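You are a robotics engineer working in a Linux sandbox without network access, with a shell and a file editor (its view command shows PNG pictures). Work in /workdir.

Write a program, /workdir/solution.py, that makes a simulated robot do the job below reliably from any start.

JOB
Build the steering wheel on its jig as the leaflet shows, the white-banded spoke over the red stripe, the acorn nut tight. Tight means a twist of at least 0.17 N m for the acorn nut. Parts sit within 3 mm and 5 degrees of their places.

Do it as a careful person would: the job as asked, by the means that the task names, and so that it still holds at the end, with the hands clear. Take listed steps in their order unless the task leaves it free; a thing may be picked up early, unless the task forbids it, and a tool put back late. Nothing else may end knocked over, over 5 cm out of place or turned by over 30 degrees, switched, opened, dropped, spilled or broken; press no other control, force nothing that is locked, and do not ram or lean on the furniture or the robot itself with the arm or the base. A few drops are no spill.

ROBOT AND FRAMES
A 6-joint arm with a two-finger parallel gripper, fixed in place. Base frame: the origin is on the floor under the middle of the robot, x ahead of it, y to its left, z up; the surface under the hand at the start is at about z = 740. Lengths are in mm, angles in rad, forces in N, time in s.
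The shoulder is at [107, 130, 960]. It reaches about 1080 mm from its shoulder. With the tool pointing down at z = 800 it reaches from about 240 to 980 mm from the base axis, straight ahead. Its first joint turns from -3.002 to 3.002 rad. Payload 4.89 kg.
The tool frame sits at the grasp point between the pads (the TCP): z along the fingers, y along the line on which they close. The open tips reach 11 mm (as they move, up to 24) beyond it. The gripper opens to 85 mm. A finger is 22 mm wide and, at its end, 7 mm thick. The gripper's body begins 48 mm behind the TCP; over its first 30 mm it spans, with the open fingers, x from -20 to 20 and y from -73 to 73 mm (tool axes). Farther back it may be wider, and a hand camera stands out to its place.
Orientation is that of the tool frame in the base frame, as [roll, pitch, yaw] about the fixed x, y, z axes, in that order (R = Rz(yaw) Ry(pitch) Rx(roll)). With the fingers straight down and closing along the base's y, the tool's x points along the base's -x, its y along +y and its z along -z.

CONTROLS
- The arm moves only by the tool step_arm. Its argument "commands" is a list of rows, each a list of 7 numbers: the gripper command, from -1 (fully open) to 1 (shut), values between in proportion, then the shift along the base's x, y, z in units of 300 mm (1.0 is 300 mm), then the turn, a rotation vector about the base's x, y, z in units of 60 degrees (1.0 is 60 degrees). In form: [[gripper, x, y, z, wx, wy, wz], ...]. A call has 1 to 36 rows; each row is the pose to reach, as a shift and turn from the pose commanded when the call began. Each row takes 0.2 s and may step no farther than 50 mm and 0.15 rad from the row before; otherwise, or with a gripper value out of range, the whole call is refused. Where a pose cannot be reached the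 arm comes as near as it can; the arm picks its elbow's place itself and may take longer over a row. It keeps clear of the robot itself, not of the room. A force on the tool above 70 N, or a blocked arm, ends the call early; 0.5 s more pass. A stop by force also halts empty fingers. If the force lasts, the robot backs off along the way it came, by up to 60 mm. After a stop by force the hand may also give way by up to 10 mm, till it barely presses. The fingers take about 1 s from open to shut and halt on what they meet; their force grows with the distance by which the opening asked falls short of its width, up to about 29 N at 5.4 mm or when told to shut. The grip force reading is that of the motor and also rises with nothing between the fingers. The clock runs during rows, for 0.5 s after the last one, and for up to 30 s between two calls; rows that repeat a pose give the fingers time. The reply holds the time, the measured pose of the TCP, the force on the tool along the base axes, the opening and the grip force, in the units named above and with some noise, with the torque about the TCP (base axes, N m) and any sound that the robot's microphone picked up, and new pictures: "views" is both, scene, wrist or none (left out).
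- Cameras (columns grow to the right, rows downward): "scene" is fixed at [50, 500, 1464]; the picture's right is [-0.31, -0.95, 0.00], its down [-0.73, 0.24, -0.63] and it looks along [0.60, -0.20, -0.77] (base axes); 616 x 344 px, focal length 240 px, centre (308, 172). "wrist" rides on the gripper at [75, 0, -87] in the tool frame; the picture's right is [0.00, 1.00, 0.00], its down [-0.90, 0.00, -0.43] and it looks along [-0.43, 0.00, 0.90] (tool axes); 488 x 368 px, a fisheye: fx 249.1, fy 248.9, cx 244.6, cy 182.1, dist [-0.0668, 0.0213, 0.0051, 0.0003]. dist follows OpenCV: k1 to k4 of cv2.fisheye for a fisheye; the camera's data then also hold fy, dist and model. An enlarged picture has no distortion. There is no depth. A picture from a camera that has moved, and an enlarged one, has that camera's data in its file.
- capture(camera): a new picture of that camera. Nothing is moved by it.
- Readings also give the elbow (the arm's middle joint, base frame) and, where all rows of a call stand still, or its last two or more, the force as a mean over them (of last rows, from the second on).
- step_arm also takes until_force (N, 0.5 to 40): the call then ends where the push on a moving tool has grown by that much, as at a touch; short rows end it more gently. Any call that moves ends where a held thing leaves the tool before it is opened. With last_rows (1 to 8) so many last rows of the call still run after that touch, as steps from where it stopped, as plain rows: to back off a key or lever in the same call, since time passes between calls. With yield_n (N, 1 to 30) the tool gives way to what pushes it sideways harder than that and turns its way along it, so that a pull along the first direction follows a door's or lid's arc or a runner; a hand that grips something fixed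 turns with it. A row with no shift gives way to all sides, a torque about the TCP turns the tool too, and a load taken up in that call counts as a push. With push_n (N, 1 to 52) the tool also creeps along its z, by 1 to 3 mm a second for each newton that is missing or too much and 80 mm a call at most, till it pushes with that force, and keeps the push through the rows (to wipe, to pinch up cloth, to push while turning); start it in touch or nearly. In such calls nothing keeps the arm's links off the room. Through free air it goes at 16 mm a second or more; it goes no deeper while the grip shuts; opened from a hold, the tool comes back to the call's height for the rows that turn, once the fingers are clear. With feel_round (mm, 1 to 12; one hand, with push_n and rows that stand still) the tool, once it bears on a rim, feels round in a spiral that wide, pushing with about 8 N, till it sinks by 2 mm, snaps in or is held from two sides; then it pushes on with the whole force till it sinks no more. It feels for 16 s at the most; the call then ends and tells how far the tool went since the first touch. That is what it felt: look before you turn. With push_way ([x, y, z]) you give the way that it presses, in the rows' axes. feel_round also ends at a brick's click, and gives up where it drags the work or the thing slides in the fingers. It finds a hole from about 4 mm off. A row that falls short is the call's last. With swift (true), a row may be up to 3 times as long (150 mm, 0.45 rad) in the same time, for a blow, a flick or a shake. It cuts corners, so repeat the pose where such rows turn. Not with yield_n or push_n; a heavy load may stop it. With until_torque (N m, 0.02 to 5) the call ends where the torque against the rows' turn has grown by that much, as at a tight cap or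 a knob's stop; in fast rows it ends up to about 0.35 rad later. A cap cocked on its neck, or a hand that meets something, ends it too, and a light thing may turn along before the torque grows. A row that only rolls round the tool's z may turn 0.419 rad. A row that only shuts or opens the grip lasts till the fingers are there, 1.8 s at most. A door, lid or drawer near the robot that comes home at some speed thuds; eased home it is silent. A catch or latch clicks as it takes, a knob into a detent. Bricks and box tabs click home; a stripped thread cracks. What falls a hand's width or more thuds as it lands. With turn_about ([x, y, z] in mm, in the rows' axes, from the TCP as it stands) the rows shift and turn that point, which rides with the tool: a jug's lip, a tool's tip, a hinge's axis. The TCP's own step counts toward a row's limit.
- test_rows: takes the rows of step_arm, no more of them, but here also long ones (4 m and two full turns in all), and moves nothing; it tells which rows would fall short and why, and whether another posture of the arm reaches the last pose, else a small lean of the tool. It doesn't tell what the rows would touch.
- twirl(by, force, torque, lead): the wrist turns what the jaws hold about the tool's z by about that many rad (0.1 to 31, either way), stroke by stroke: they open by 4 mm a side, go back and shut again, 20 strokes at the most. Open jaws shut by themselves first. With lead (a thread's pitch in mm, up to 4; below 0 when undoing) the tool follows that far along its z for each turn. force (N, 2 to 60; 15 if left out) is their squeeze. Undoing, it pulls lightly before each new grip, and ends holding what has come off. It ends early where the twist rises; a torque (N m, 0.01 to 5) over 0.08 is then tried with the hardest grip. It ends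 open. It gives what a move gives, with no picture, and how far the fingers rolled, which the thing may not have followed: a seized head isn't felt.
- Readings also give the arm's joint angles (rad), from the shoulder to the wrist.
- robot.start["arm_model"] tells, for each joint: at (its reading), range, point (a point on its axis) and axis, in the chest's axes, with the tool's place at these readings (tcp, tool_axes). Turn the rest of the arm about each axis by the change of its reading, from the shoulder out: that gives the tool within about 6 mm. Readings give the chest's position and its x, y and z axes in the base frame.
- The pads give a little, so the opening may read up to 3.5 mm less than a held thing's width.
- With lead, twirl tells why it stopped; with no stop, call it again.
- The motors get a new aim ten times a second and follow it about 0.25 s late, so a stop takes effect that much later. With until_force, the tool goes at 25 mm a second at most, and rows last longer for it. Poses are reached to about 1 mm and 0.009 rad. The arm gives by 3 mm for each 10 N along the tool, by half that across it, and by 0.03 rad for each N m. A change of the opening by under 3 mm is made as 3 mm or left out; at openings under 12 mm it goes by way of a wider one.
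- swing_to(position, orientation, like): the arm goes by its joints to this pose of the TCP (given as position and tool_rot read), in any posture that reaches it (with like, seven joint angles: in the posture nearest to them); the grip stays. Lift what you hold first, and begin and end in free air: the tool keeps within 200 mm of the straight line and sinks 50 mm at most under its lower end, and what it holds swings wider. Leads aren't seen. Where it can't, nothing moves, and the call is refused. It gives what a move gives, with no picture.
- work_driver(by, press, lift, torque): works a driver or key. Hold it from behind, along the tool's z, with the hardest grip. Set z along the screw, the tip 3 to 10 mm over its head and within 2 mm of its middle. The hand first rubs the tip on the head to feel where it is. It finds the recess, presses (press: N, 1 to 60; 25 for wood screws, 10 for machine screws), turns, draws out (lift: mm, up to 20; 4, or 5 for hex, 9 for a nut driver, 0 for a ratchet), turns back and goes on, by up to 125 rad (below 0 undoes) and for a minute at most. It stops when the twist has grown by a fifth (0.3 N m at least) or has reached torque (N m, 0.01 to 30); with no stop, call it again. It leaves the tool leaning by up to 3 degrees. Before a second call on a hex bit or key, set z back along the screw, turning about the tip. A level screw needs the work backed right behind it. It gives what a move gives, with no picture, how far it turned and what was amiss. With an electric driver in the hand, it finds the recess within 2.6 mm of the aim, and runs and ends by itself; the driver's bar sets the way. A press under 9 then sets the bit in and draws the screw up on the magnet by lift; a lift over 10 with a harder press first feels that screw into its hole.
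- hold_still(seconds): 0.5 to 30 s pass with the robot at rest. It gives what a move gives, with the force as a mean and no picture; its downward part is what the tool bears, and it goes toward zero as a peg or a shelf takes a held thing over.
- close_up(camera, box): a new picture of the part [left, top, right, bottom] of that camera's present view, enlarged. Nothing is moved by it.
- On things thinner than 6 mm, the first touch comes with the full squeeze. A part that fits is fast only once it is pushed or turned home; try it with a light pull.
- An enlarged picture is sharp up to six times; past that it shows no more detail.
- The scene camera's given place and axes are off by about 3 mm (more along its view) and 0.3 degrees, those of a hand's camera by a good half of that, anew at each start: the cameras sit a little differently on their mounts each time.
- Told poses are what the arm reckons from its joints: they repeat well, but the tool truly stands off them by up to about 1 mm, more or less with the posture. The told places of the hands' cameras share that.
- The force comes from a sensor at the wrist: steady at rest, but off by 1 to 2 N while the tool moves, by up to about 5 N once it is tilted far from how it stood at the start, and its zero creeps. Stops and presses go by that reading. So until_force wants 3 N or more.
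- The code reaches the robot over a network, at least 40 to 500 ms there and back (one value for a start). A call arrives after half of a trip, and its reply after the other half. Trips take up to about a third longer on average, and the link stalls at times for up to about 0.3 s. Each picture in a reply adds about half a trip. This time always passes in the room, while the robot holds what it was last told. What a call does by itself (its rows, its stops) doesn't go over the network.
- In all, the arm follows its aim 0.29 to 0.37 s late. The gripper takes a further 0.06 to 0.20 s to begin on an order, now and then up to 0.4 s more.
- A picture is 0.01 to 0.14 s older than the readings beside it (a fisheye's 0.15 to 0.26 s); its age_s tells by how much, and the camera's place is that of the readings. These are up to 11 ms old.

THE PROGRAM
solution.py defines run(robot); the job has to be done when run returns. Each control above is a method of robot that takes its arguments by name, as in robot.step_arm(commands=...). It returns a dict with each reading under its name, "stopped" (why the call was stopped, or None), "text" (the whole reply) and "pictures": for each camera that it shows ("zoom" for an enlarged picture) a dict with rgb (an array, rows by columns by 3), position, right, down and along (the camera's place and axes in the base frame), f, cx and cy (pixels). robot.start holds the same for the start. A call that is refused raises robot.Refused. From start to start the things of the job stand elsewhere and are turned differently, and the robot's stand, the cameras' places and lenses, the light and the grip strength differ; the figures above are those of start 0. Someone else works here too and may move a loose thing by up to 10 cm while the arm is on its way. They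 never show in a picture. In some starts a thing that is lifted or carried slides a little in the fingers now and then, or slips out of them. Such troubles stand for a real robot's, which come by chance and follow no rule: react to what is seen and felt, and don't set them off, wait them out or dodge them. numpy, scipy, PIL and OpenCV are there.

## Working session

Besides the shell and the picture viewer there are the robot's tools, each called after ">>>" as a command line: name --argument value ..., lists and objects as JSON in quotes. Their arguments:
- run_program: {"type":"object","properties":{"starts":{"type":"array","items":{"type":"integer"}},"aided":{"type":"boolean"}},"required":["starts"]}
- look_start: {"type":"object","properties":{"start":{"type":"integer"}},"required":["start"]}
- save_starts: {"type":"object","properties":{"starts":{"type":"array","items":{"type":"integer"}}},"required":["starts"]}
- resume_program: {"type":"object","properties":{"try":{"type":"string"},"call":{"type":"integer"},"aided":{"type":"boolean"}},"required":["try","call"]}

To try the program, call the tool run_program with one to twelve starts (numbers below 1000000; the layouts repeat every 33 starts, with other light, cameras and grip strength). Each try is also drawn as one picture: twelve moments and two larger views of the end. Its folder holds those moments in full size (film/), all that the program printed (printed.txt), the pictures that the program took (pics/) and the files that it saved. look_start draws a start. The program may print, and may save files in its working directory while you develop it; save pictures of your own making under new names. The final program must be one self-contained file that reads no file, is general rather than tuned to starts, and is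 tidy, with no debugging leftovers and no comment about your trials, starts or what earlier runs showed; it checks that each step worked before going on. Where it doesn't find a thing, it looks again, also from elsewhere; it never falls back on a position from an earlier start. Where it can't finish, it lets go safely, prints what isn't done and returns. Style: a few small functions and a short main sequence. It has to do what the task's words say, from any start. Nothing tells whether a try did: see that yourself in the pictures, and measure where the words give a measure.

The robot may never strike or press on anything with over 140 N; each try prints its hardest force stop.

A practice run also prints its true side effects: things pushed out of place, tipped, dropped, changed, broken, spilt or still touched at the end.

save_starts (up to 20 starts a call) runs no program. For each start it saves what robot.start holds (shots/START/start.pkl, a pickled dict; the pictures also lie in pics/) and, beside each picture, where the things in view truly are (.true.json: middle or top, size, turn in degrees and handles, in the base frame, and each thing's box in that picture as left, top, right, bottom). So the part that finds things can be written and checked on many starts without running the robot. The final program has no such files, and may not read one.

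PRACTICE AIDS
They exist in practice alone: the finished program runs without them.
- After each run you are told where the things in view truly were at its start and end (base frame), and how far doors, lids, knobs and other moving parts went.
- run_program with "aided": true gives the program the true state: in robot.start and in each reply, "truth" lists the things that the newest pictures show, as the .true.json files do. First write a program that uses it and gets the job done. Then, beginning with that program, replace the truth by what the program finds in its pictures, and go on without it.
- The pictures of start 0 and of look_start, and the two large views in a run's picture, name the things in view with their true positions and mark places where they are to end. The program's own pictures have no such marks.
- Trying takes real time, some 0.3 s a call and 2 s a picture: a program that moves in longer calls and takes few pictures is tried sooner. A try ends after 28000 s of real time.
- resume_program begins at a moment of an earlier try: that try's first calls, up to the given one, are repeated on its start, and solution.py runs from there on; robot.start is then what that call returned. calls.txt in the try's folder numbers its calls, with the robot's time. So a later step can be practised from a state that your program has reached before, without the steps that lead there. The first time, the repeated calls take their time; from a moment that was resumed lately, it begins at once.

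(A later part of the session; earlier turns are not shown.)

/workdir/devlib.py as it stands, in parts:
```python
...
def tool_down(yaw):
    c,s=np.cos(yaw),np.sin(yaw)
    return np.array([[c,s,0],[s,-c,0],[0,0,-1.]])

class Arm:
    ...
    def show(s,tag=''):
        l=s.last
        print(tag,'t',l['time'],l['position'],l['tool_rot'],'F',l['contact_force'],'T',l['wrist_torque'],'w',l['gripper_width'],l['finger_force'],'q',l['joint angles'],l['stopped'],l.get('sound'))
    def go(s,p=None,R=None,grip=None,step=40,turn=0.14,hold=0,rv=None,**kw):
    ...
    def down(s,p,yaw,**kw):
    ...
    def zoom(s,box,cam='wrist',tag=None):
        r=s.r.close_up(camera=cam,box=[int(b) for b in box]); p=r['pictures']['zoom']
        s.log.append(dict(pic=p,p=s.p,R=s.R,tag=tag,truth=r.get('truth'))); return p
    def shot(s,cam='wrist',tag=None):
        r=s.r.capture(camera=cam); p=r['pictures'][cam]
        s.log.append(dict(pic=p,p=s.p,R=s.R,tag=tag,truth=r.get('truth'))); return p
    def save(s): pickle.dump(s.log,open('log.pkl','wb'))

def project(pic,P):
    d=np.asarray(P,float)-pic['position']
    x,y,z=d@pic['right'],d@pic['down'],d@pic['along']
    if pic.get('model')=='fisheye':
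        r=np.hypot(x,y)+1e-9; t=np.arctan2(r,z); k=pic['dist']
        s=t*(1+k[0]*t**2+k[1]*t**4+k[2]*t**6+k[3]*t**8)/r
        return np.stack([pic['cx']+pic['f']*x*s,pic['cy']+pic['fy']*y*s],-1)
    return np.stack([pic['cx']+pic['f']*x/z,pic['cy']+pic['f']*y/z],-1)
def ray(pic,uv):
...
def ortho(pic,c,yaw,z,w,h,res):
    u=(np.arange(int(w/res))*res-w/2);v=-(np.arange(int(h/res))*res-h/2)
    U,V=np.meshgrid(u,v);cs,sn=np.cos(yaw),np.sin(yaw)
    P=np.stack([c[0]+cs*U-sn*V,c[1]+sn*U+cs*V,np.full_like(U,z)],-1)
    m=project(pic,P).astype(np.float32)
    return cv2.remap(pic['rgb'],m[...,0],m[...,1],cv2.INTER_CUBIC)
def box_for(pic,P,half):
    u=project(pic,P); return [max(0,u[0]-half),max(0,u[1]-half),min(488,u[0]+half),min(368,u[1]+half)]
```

View /workdir/m.png

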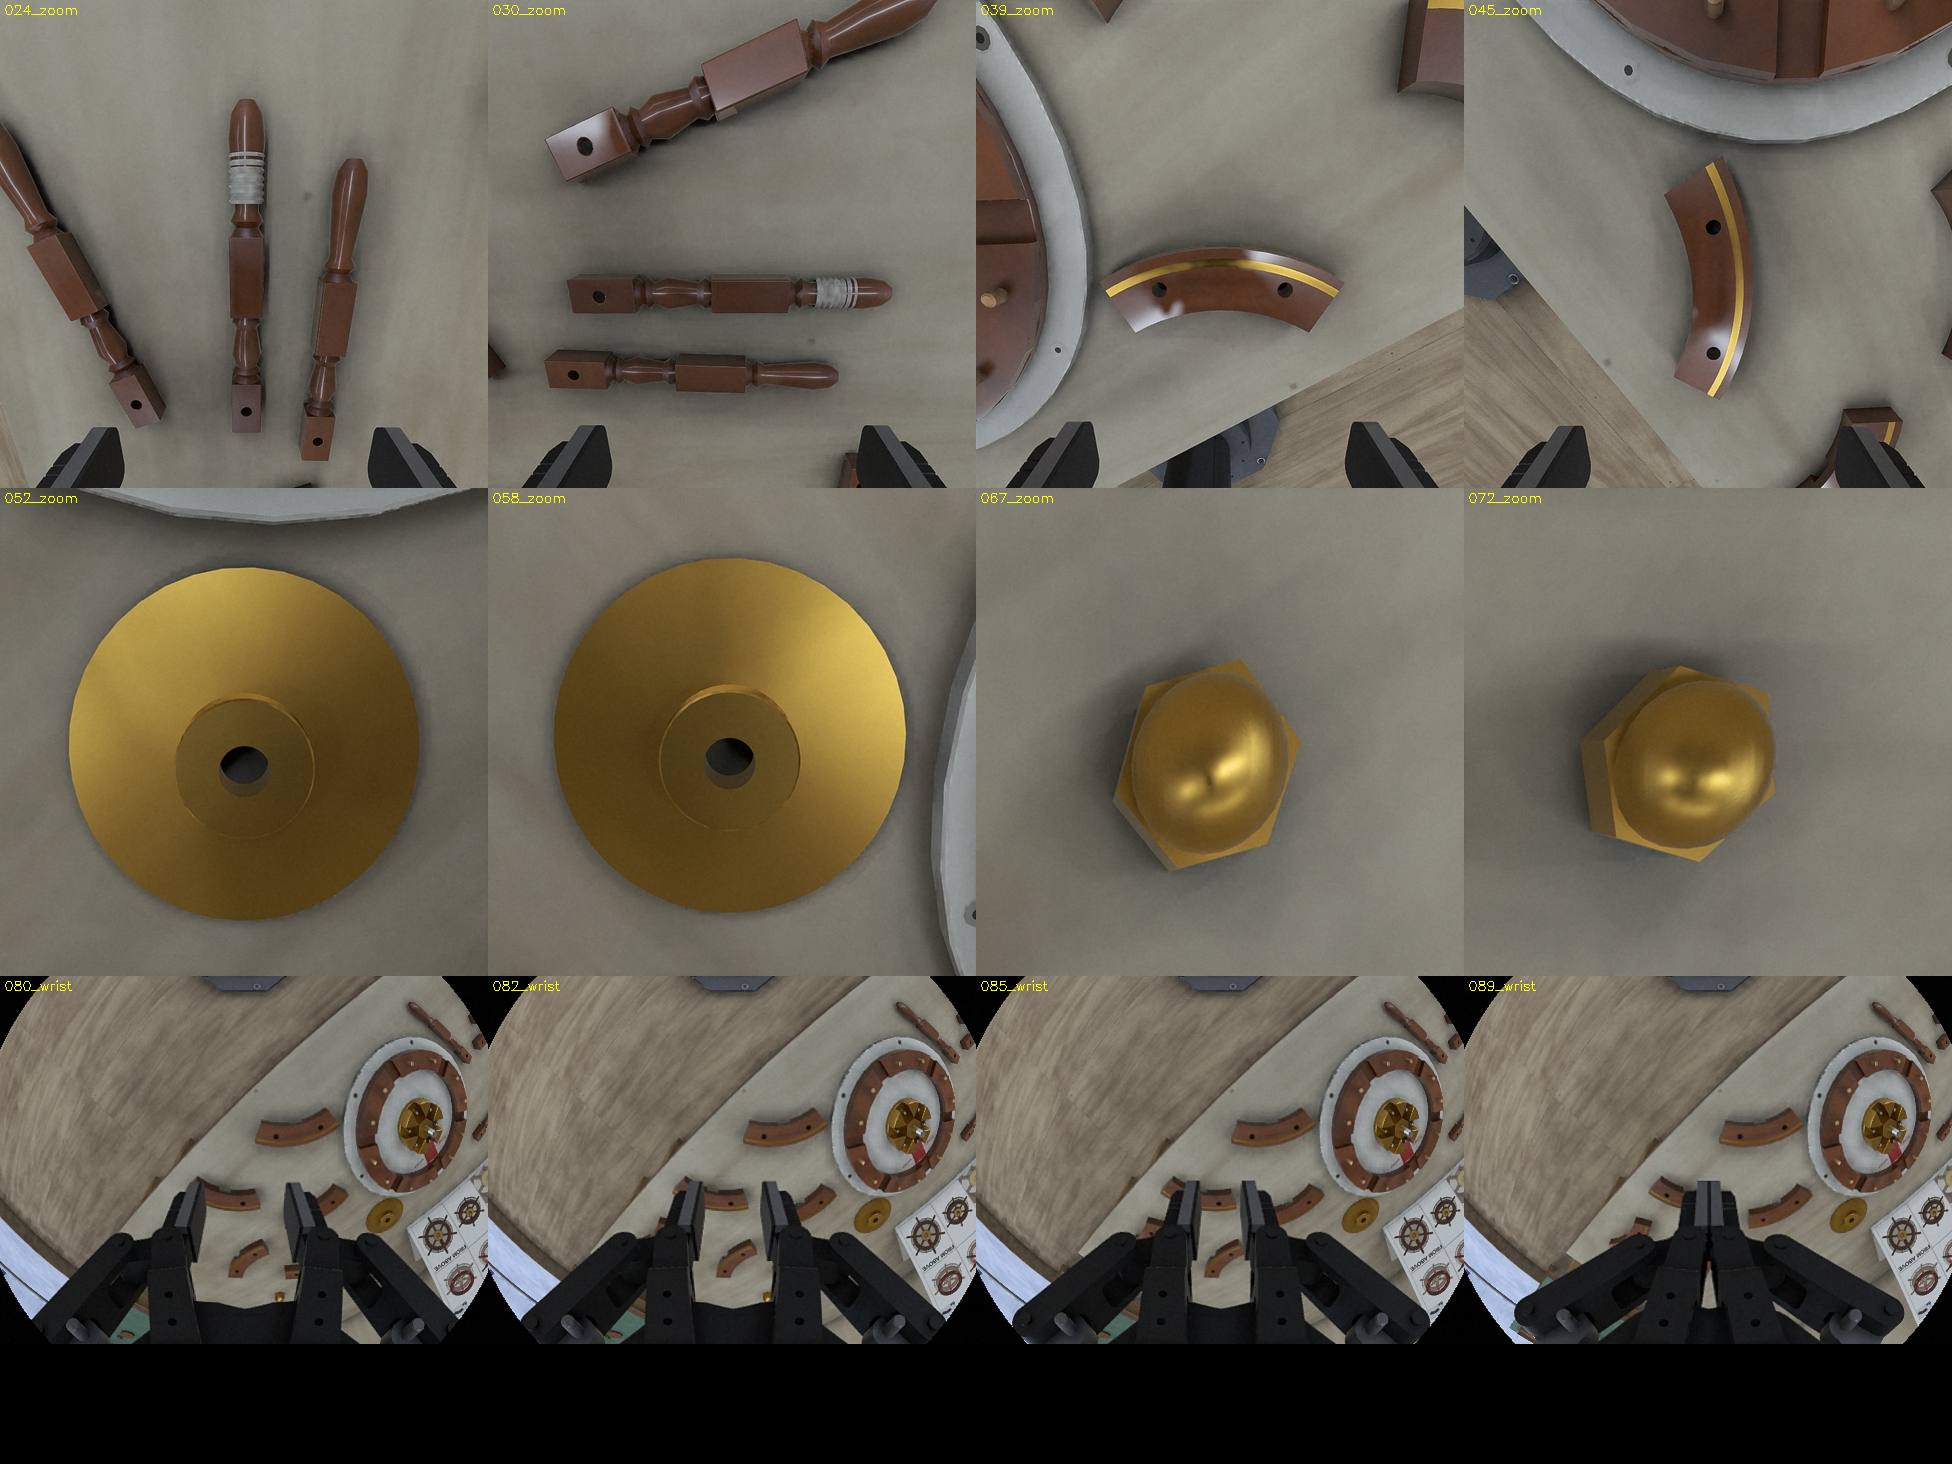

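```bash
cd /workdir; cat runs/003_start0/pics/00{4,5}_zoom.json runs/003_start0/pics/002_wrist.json; cat > meas1.py <<'E'
from devlib import *
L=pickle.load(open('runs/003_start0/log.pkl','rb'))
for i,l in enumerate(L): print(i,l['tag'],round(l['pic']['f']),l['pic'].get('model'),end='; ')
print(L[2]['truth'])
def grid(im,res,w,h,step=10):
    im=im[:,:,::-1].copy()
    for x in np.arange(-int(w/2/step)*step,w/2,step):
        u=int(round((x+w/2)/res)); cv2.line(im,(u,0),(u,12),(0,255,255),1); cv2.putText(im,str(int(x)),(u-8,24),0,0.35,(0,255,255))
    for y in np.arange(-int(h/2/step)*step,h/2,step):
        v=int(round((h/2-y)/res)); cv2.line(im,(0,v),(12,v),(0,255,255),1); cv2.putText(im,str(int(y)),(14,v+4),0,0.35,(0,255,255))
    return im
o=[]
for i in (13,15): o.append(grid(ortho(L[i]['pic'],(297,492),np.radians(135),758,200,40,0.125),0.125,200,40))
for i in (17,19): o.append(grid(ortho(L[i]['pic'],(601,76),np.radians(13-90),758,200,60,0.125),0.125,200,60))
cv2.imwrite('m.png',np.vstack(o))
E
python3 meas1.py
```

```text
{"position": [560.5, 304.9, 996.9], "right": [0.0014, 1.0, -0.0001], "down": [0.9025, -0.0012, 0.4306], "along": [0.4306, -0.0007, -0.9025], "f": 878.3, "cx": 246.4, "cy": 505.9, "age_s": 0.239}{"position": [560.5, 304.9, 997.0], "right": [0.0014, 1.0, -0.0001], "down": [0.9025, -0.0013, 0.4307], "along": [0.4307, -0.0007, -0.9025], "f": 763.7, "cx": 246.3, "cy": 804.0, "age_s": 0.229}{"position": [560.5, 305.0, 997.0], "right": [0.0013, 1.0, -0.0003], "down": [0.9026, -0.0011, 0.4306], "along": [0.4306, -0.0008, -0.9026], "f": 249.1, "cx": 244.6, "cy": 182.1, "fy": 248.9, "dist": [-0.0668, 0.0213, 0.0051, 0.0003], "model": "fisheye", "age_s": 0.232}0 jig 249 fisheye; 1 jigwide 248 None; 2 hub 878 None; 3 rim 764 None; 4 jig 249 fisheye; 5 jigwide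 248 None; 6 hub 879 None; 7 rim 764 None; 8 jig 249 fisheye; 9 jigwide 248 None; 10 hub 881 None; 11 rim 764 None; 12 part 249 fisheye; 13 part 351 None; 14 part 249 fisheye; 15 part 352 None; 16 part 249 fisheye; 17 part 354 None; 18 part 249 fisheye; 19 part 352 None; 20 part 249 fisheye; 21 part 747 None; 22 part 249 fisheye; 23 part 750 None; 24 part 249 fisheye; 25 part 1106 None; 26 part 249 fisheye; 27 part 1160 None; 28 grip 249 fisheye; 29 grip 249 fisheye; 30 grip 249 fisheye; 31 grip 249 fisheye; 32 grip 249 fisheye; 33 grip 249 fisheye; [{'name': 'king spoke', 'centre': [297.0, 492.0, 749.0], 'size': [175.0, 18.0, 18.0], 'yaw': 135.0, 'tilt': 0, 'foot_top_z': [740.0, 758.0]}, {'name': 'wheel spoke', 'centre': [348.0, 511.0, 749.0], 'size': [175.0, 18.0, 18.0], 'yaw': 133.0, 'tilt': 0, 'foot_top_z': [740.0, 758.0]}, {'name': 'wheel spoke', 'centre': [411.0, 340.0, 749.0], 'size': [175.0, 18.0, 18.0], 'yaw': -111.0, 'tilt': 0, 'foot_top_z': [740.0, 758.0]}, {'name': 'wheel spoke', 'centre': [381.0, 699.0, 749.0], 'size': [175.0, 18.0, 18.0], 'yaw': 43.0, 'tilt': 0, 'foot_top_z': [740.0, 758.0]}, {'name': 'wheel spoke', 'centre': [533.0, 563.0, 749.0], 'size': [175.0, 18.0, 18.0], 'yaw': 140.0, 'tilt': 0, 'foot_top_z': [740.0, 758.0]}, {'name': 'wheel spoke', 'centre': [231.0, 427.0, 749.0], 'size': [175.0, 18.0, 18.0], 'yaw': 155.0, 'tilt': 0, 'foot_top_z': [740.0, 758.0]}, {'name': 'rim felloe', 'centre': [601.0, 76.0, 749.0], 'size': [44.0, 129.0, 18.0], 'yaw': 13.0, 'tilt': 0, 'foot_top_z': [740.0, 758.0]}, {'name': 'rim felloe', 'centre': [822.0, -156.0, 749.0], 'size': [44.0, 129.0, 18.0], 'yaw': 44.0, 'tilt': 0, 'foot_top_z': [740.0, 758.0]}, {'name': 'rim felloe', 'centre': [717.0, -36.0, 749.0], 'size': [44.0, 129.0, 18.0], 'yaw': -14.0, 'tilt': 0, 'foot_top_z':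 [740.0, 758.0]}, {'name': 'rim felloe', 'centre': [942.0, 142.0, 749.0], 'size': [44.0, 129.0, 18.0], 'yaw': 159.0, 'tilt': 0, 'foot_top_z': [740.0, 758.0]}, {'name': 'rim felloe', 'centre': [745.0, 122.0, 749.0], 'size': [44.0, 129.0, 18.0], 'yaw': 32.0, 'tilt': 0, 'foot_top_z': [740.0, 758.0]}, {'name': 'rim felloe', 'centre': [882.0, 1.0, 749.0], 'size': [44.0, 129.0, 18.0], 'yaw': -123.0, 'tilt': 0, 'foot_top_z': [740.0, 758.0]}, {'name': 'hub plate', 'centre': [787.0, 292.0, 748.0], 'size': [94.0, 94.0, 15.0], 'yaw': 15.0, 'tilt': 0, 'foot_top_z': [740.0, 755.0]}, {'name': 'leaflet', 'centre': [779.0, 596.0, 873.0], 'size': [420.0, 193.0, 265.0], 'yaw': -53.0, 'tilt': 0, 'foot_top_z': [740.0, 1005.0]}]
```

View /workdir/m.png

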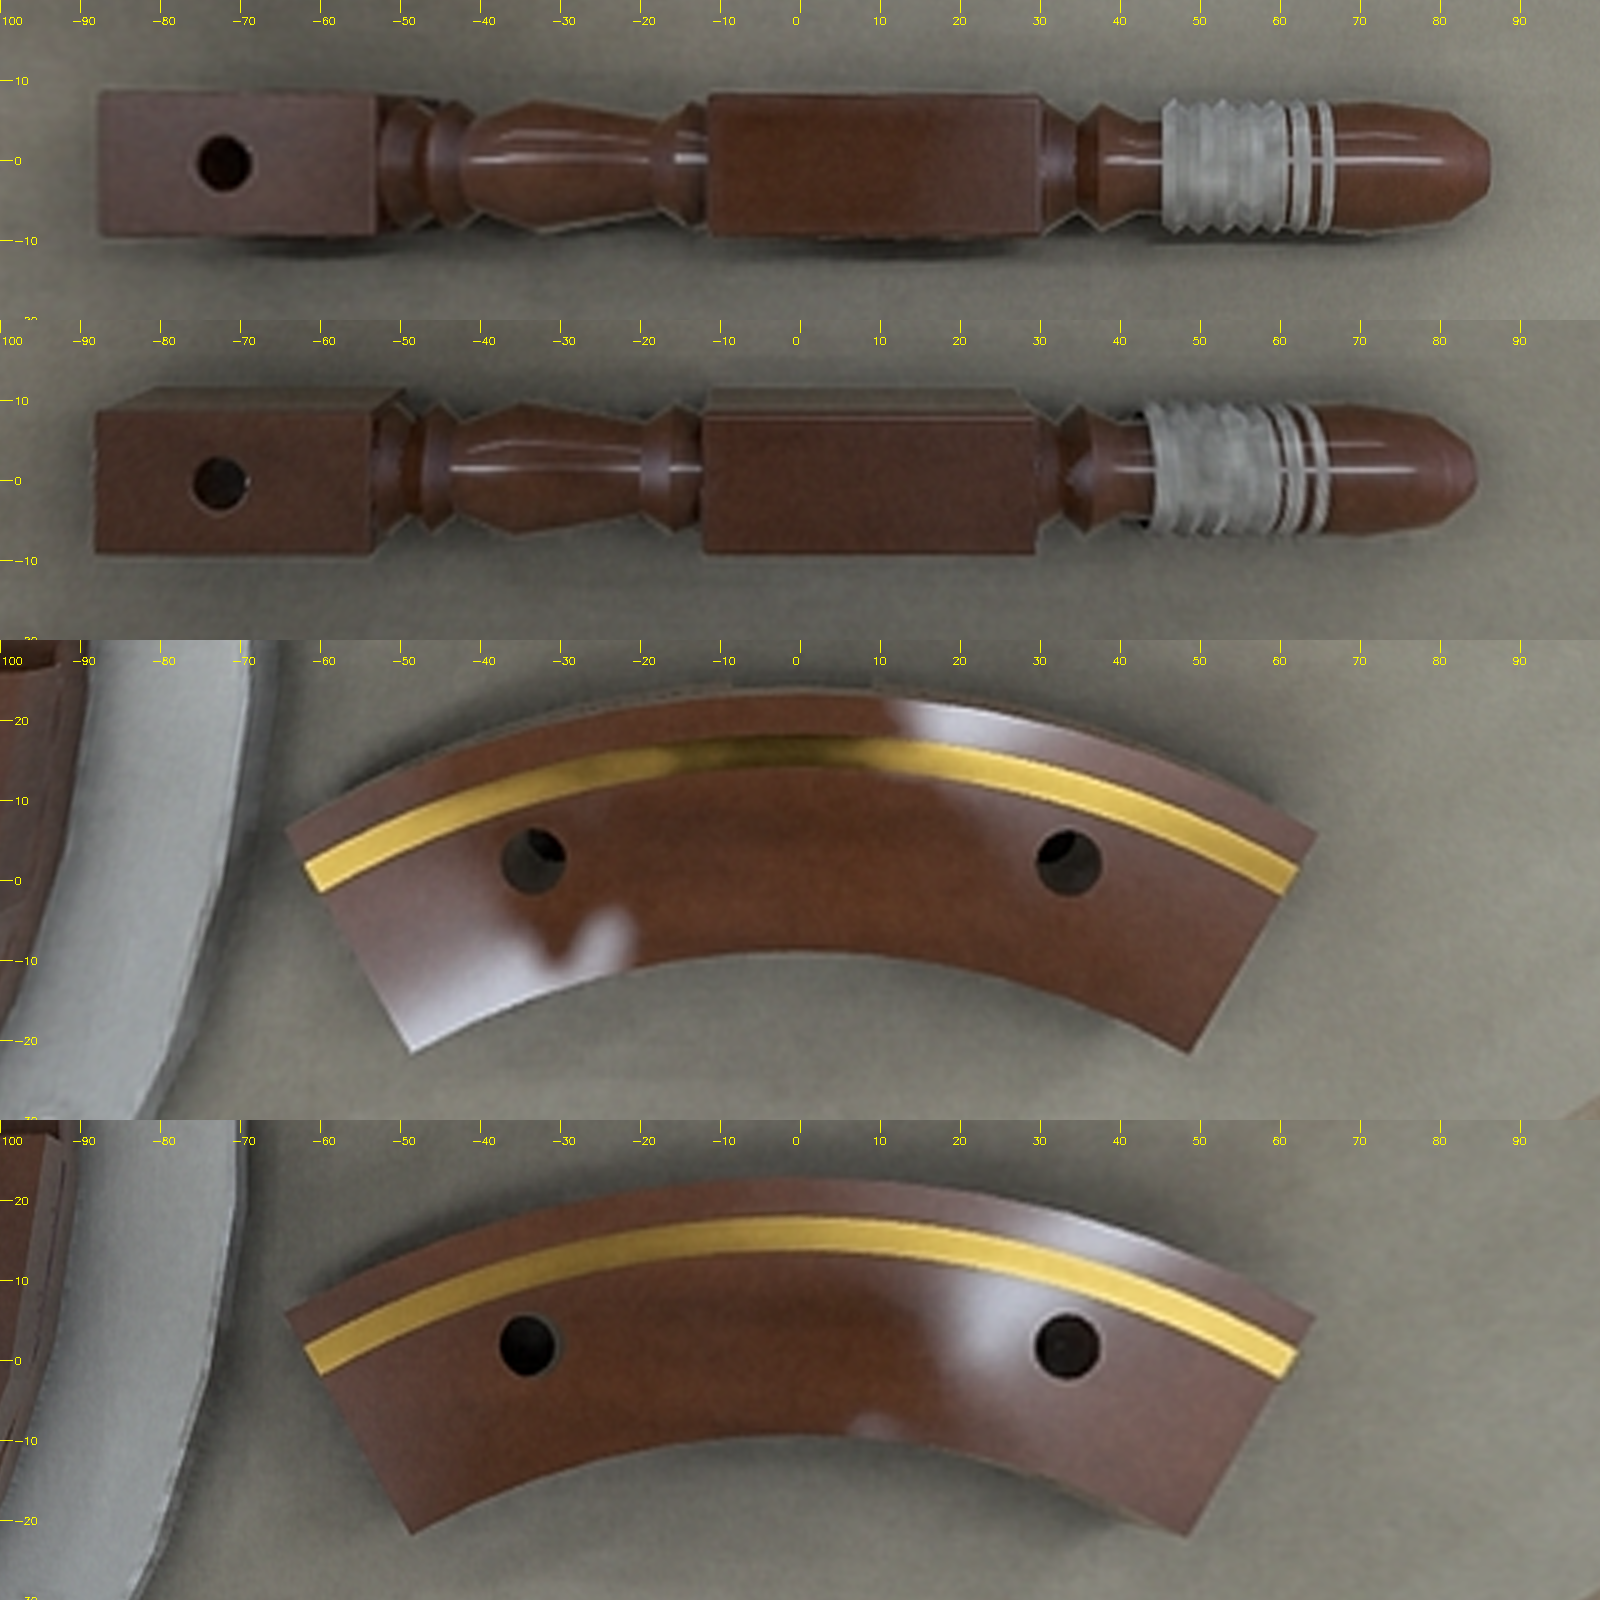

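```bash
cd /workdir; cat > meas2.py <<'E'
from devlib import *
L=pickle.load(open('runs/003_start0/log.pkl','rb'))
def tri(obs):
    A=np.zeros((3,3));b=np.zeros(3)
    for i,uv in obs:
        p=L[i]['pic'];d=ray(p,uv);d/=np.linalg.norm(d);M=np.eye(3)-np.outer(d,d);A+=M;b+=M@p['position']
    X=np.linalg.solve(A,b)
    return X.round(1),[ (project(L[i]['pic'],X)-uv).round(1) for i,uv in obs]
print('stud',tri([(2,(1190-976,196)),(6,(1120-976,823-488)),(10,(1325-976,1252-976))]))
print('pin king',tri([(2,(1289-976,284)),(6,(1223-976,698-488)),(10,(1219-976,1322-976))]))
print('pin opp',tri([(2,(1090-976,76)),(6,(1048-976,883-488)),(10,(1417-976,1131-976))]))
print('wedge tip',tri([(2,(1283-976,210)),(6,(1153-976,712-488)),(10,(1284-976,1302-976))]))
print('dowel',tri([(1,(856-488,65)),(5,(705-488,511-488)),(9,(705-488,1251-976)),(7,(1625-1464,610-488))]))
print('dowel',tri([(1,(862-488,159)),(5,(776-488,536-488)),(9,(653-488,1210-976)),(7,(1844-1464,688-488))]))
E
python3 meas2.py
```

```text
stud (array([581.6, 298.1, 799.2]), [array([0.6, 0.5]), array([0.1, 0.1]), array([ 0.6, -0.5])])
pin king (array([605.3, 321.7, 771.6]), [array([ 0.1, -1.3]), array([0.8, 0.7]), array([-0.4,  0.6])])
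pin opp (array([558.2, 274.8, 772.8]), [array([1.1, 0.1]), array([-0.7,  0.5]), array([-0.6, -0.6])])
wedge tip (array([587.9, 318.5, 766.9]), [array([-5.9, -1.5]), array([ 1.5, -2.2]), array([0.2, 3.8])])
dowel (array([589.9, 355.4, 903.1]), [array([  6.1, 143.1]), array([-19.1,  84.2]), array([59.7, 59.5]), array([-55.6, 261.8])])
dowel (array([614.2, 352.6, 892.4]), [array([-27.8,  92. ]), array([-19.7,  69.6]), array([64.8, 81.8]), array([-57.9, 215.7])])
```

```bash
cd /workdir; cat >> meas2.py <<'E'
exec(open('meas1.py').read().split('def grid')[1].join(['def grid','']).split('o=[]')[0])
o=[]
for i in (1,5,9): o.append(grid(ortho(L[i]['pic'],(581.6,298.1),np.radians(45),764,310,310,0.33),0.33,310,310))
o.append(cv2.resize(grid(ortho(L[6]['pic'],(581.6,298.1),np.radians(45),772,103,103,0.11),0.11,103,103),o[0].shape[:2]))
cv2.imwrite('m.png',np.vstack([np.hstack(o[:2]),np.hstack(o[2:])]))
E
python3 meas2.py >/dev/null
```

```text
(no output)
```

View /workdir/m.png

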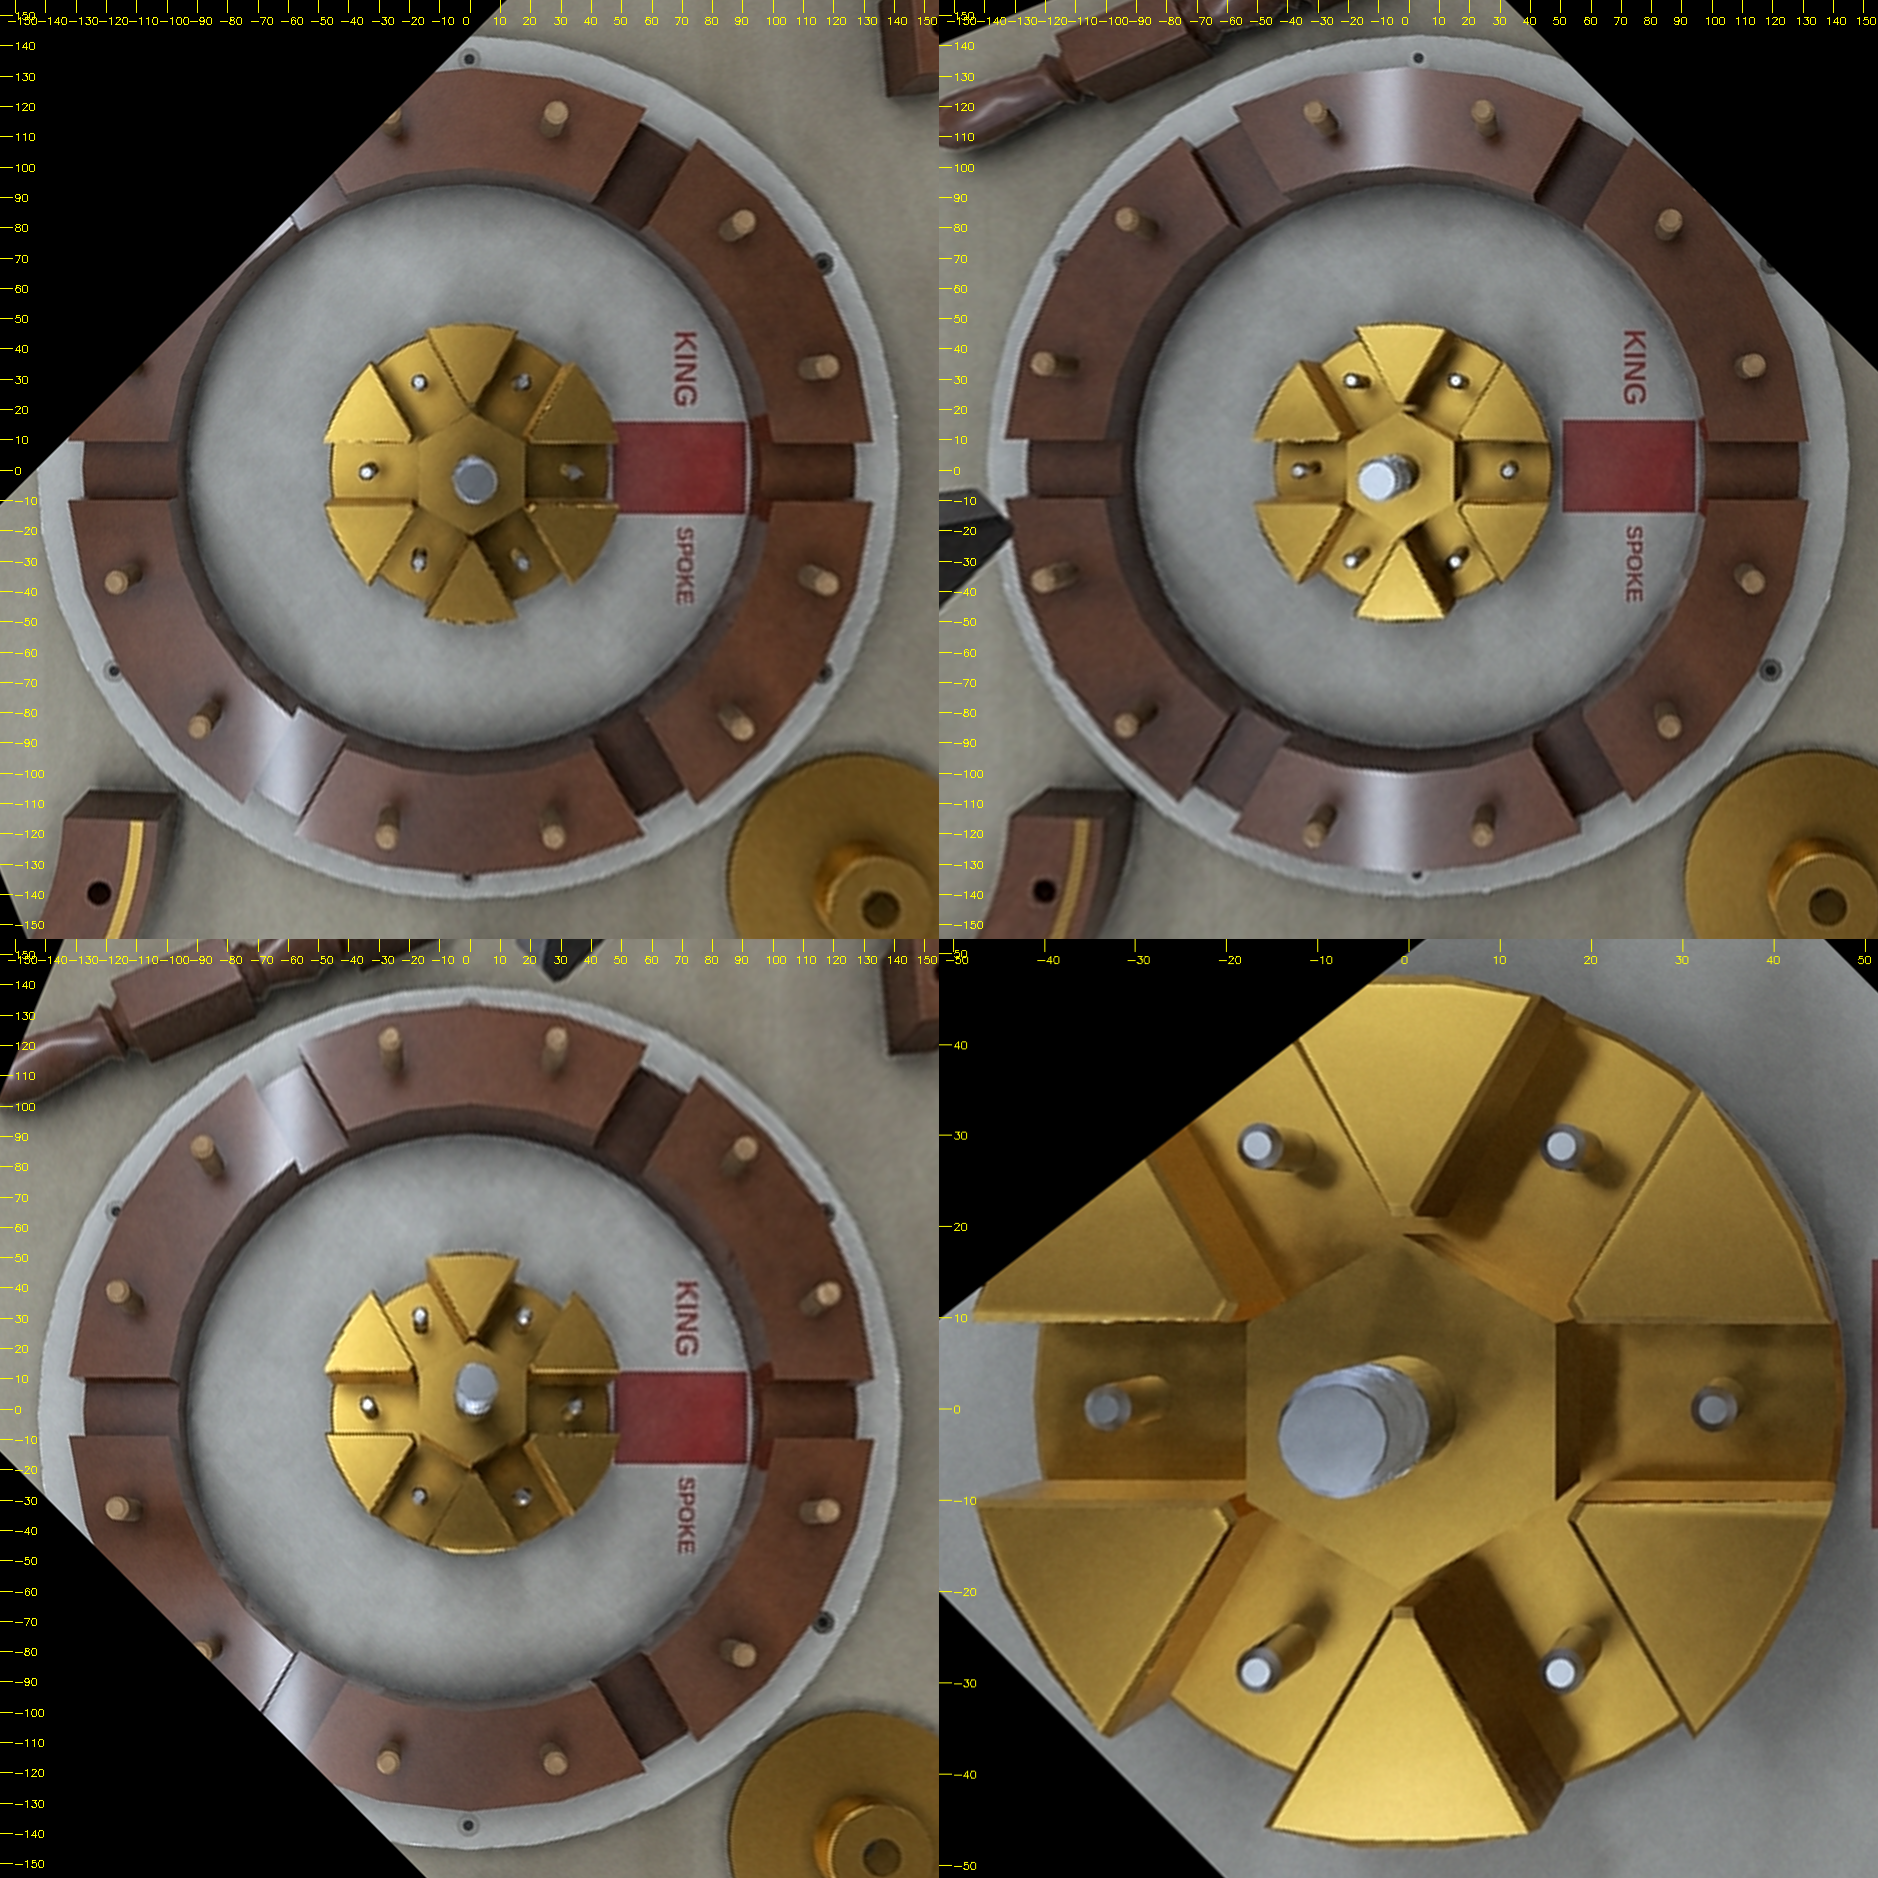

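```bash
cd /workdir; cat > lay2.py <<'E'
from devlib import *
import json
def oimg(pic,z,res=3,x0=-100,x1=1300,y0=-600,y1=1200):
    X,Y=np.meshgrid(np.arange(x0,x1,res),np.arange(y0,y1,res))
    P=np.stack([X,Y,np.full_like(X,z)],-1).astype(float)
    m=project(pic,P).astype(np.float32)
    m[(P-pic['position'])@pic['along']<=0]=-5
    return cv2.remap(pic['rgb'],m[...,0],m[...,1],cv2.INTER_LINEAR),X,Y
out=[];J={}
for s in range(20):
    d=pickle.load(open(f'shots/{s}/start.pkl','rb'));pic=d['pictures']['scene']
    im,X,Y=oimg(pic,762); l=np.log(im.astype(np.float32)+8)
    rg=np.clip(l[...,0]-l[...,1],0,.5); gb=np.clip(l[...,1]-l[...,2],0,.8)
    g=np.arange(-150,151,3);r=np.hypot(*np.meshgrid(g,g))
    k=lambda a,b:((r>a)&(r<b))/((r>a)&(r<b)).sum()
    sc=np.minimum(cv2.filter2D(rg,-1,k(100,128)-k(55,88)),cv2.filter2D(gb,-1,k(10,45)-k(55,88)))
    i=np.unravel_index(sc.argmax(),sc.shape);c=np.array([X[i],Y[i]],float)
    a=np.radians(np.arange(360));rr=np.arange(55,90,5.)[:,None]
    m=project(pic,np.stack([c[0]+rr*np.cos(a),c[1]+rr*np.sin(a),750+0*rr*a],-1)).astype(np.float32)
    v=np.log(cv2.remap(pic['rgb'],m[...,0],m[...,1],cv2.INTER_LINEAR)+8.);red=(v[...,0]+v[...,2]-2*v[...,1]).mean(0)
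    from scipy.ndimage import uniform_filter1d
    yaw=a[uniform_filter1d(red,25,mode='wrap').argmax()]
    J[s]=(c,yaw)
    print(s,c,round(np.degrees(yaw)),round(float(sc.max()),2),'r',round(np.hypot(c[0]-60,c[1])),'base in jig',((np.array([60,0])-c)@np.array([[np.cos(yaw),-np.sin(yaw)],[np.sin(yaw),np.cos(yaw)]])).round())
    if s<8: out.append(ortho(pic,c,yaw-np.pi/2,740,1700,1000,2)[:,:,::-1])
pickle.dump(J,open('jigs.pkl','wb'))
im=np.full((500,850,3),255,np.uint8)
col={'king':(0,0,255),'whee':(0,0,160),'rim ':(0,140,0),'hub ':(0,180,220),'acor':(255,0,0),'leaf':(0,0,0)}
for s in range(20):
    c,yaw=J[s];yaw-=np.pi/2;Rm=np.array([[np.cos(yaw),-np.sin(yaw)],[np.sin(yaw),np.cos(yaw)]])
    for cam in ('scene','wrist'):
        for t in json.load(open(f'shots/{s}/pics/000_{cam}.true.json'))['things']:
            p=(np.array(t['centre'][:2])-c)@Rm;a=np.radians(t['yaw'])-yaw+(np.pi/2 if t['name'][:3]=='rim' else 0);e=np.array([np.cos(a),np.sin(a)])*max(t['size'][:2])/2
            f=lambda q:(int(425+q[0]/2),int(250-q[1]/2))
            if t['name'][:4] in('hub ','acor'): cv2.circle(im,f(p),int(t['size'][0]/4),col[t['name'][:4]],2)
            else: cv2.line(im,f(p-e),f(p+e),col[t['name'][:4]],1)
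cv2.circle(im,(425,250),75,(0,0,0))
cv2.imwrite('m.png',np.vstack([np.hstack(out[:2]),np.hstack(out[2:4]),np.hstack([out[5],im])]))
E
python3 lay2.py
```

```text
0 [584. 306.] 43 0.31 r 607 base in jig [-592.  134.]
1 [617. 270.] 255 0.3 r 619 base in jig [ 405. -468.]
2 [557. 348.] 263 0.29 r 607 base in jig [ 406. -451.]
3 [512. 297.] 42 0.23 r 541 base in jig [-535.   82.]
4 [653. 153.] 43 0.32 r 612 base in jig [-538.  293.]
5 [557. 270.] 43 0.27 r 566 base in jig [-548.  141.]
6 [653. 219.] 43 0.31 r 632 base in jig [-583.  244.]
7 [617. 201.] 49 0.28 r 592 base in jig [-517.  289.]
8 [575. 159.] 62 0.31 r 539 base in jig [-382.  380.]
9 [578. 159.] 55 0.28 r 542 base in jig [-427.  333.]
10 [554. 336.] 43 0.28 r 597 base in jig [-590.   91.]
11 [581. 303.] 52 0.29 r 603 base in jig [-560.  224.]
12 [650. 372.] 262 0.27 r 697 base in jig [ 450. -532.]
13 [617. 336.] 38 0.29 r 650 base in jig [-646.   78.]
14 [653. 300.] 43 0.27 r 665 base in jig [-638.  185.]
15 [587. 294.] 45 0.29 r 603 base in jig [-581.  165.]
16 [584. 228.] 45 0.26 r 571 base in jig [-532.  209.]
17 [581. 162.] 259 0.31 r 546 base in jig [ 258. -481.]
18 [617. 348.] 258 0.27 r 657 base in jig [ 456. -472.]
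19 [611. 408.] 44 0.3 r 686 base in jig [-680.   89.]
```

View /workdir/m.png

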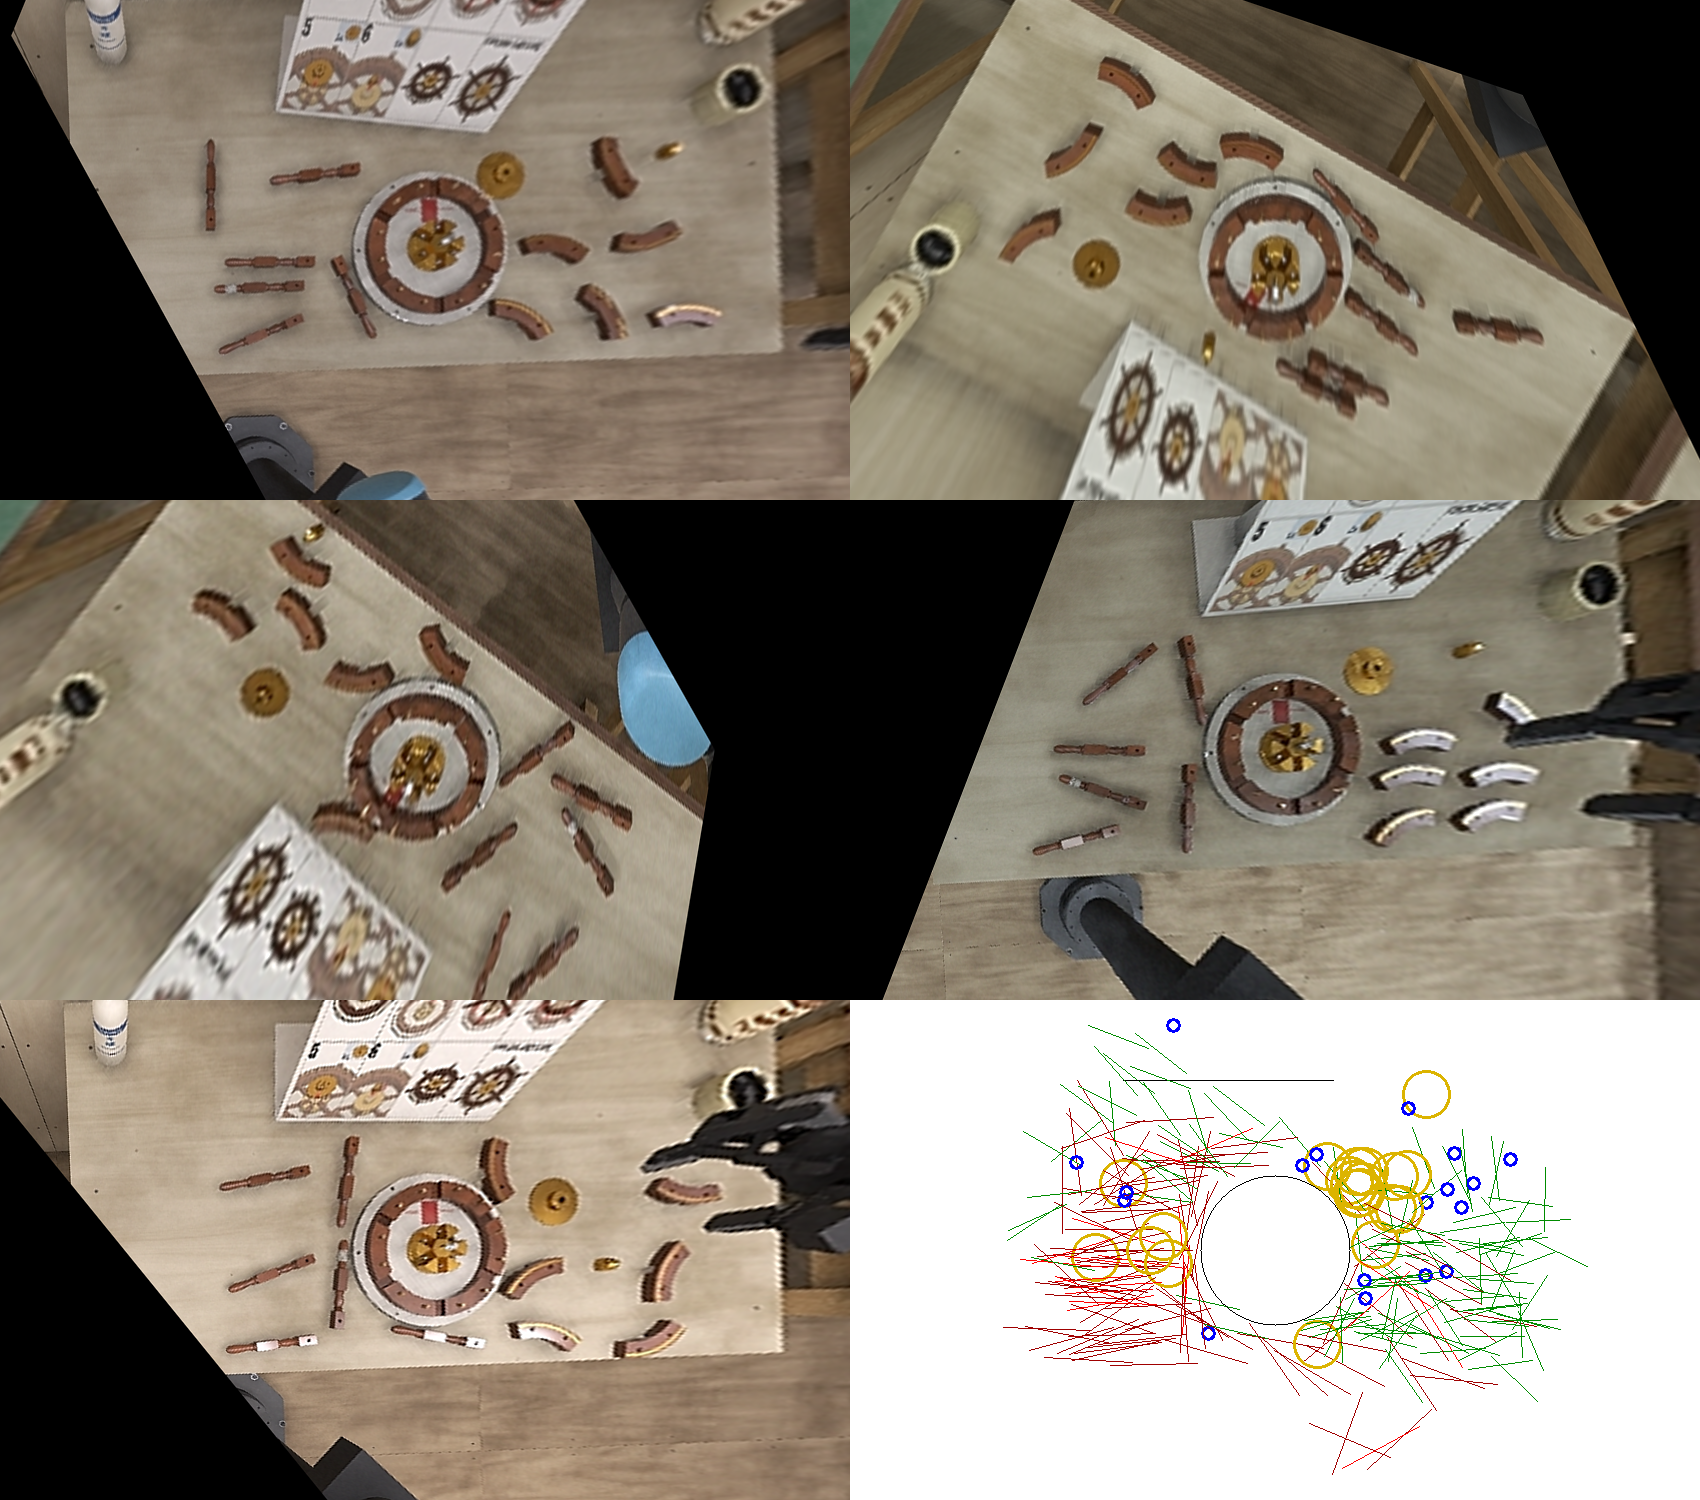

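```bash
cd /workdir; cat > main_look.py <<'E'
def run(robot):
    a=Arm(robot)
    J=np.array([581.6,298.1,0]); Y=np.radians(45)
    def jp(r,ang,z): return J+[r*np.cos(Y+np.radians(ang)),r*np.sin(Y+np.radians(ang)),z]
    def touch(p,yaw,tag,g):
        a.down(np.array([p[0],p[1],max(a.p[2],850)]),yaw,grip=g,hold=2); a.down(p,yaw,hold=1)
        for k in range(8):
            a.go(a.p-[0,0,8],step=0.5,until_force=3)
            if a.last['stopped']: break
        r=robot.hold_still(seconds=0.6); print(tag,r['position'],r['mean force'] if 'mean force' in r else r['contact_force'],r['gripper_width'],a.last['stopped']); a.last=r
        a.go(a.p*[1,1,0]+[0,0,850])
    for g in (-1,-0.1,0.25,0.55,0.95):
        touch(np.array([860,180,775.]),np.pi,'table',g)
    touch(jp(72,210,790),Y+np.radians(300),'plate',0.95)
    touch(jp(114,210,810),Y+np.radians(210),'rim',0.95)
    touch(jp(114,180,800),Y+np.radians(180),'notch',0.95)
    touch(jp(114,197,815),Y+np.radians(180),'dowel',0.95)
    touch(jp(36,210,810),Y+np.radians(210),'wedge',0.95)
    touch(jp(0,210,835),Y+np.radians(210),'stud',0.95)
    touch(np.array([787+34,292,780.]),np.pi/2,'disc',0.95)
    a.go(a.p+[0,0,30],grip=-1,hold=3)
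    sc=robot.start['pictures']['scene']
    u=project(sc,a.p+[0,0,90]); a.zoom([u[0]-60,u[1]-45,u[0]+60,u[1]+45],cam='scene',tag='hand')
    a.down(jp(100,180,900),Y+np.pi,hold=1)
    u=project(sc,a.p+[0,0,90]); a.zoom([u[0]-80,u[1]-55,u[0]+80,u[1]+55],cam='scene',tag='hand')
    # oblique views
    for c,yaw,d,half in ((jp(0,0,775),Y+np.pi,230,55),(jp(114,180,770),Y+np.pi,150,70),(np.array([787,292,748.]),np.radians(270),200,65),(np.array([1038,86,753.]),np.radians(180),200,28),(np.array([717,-36,749.]),np.radians(166),170,90)):
        x=np.array([np.cos(yaw),np.sin(yaw),0])
        R=tool_down(yaw)@Rot.from_euler('y',-25,degrees=True).as_matrix()
        cam=c+x*d*np.sin(np.radians(52))+[0,0,d*np.cos(np.radians(52))]
        p=cam-R@[75,0,-87]; p[2]=max(p[2],830)
        a.go(a.p*[1,1,0]+[0,0,920]); a.down(p*[1,1,0]+[0,0,920],yaw); a.go(None,R); a.go(p,R,hold=2); a.show()
        w=a.shot(tag='obl'); a.zoom(box_for(w,c,half),tag='obl')
        a.go(a.p+[0,0,60]); a.go(None,tool_down(yaw))
    a.save()
E
cat devlib.py main_look.py > solution.py
```

```text
(no output)
```

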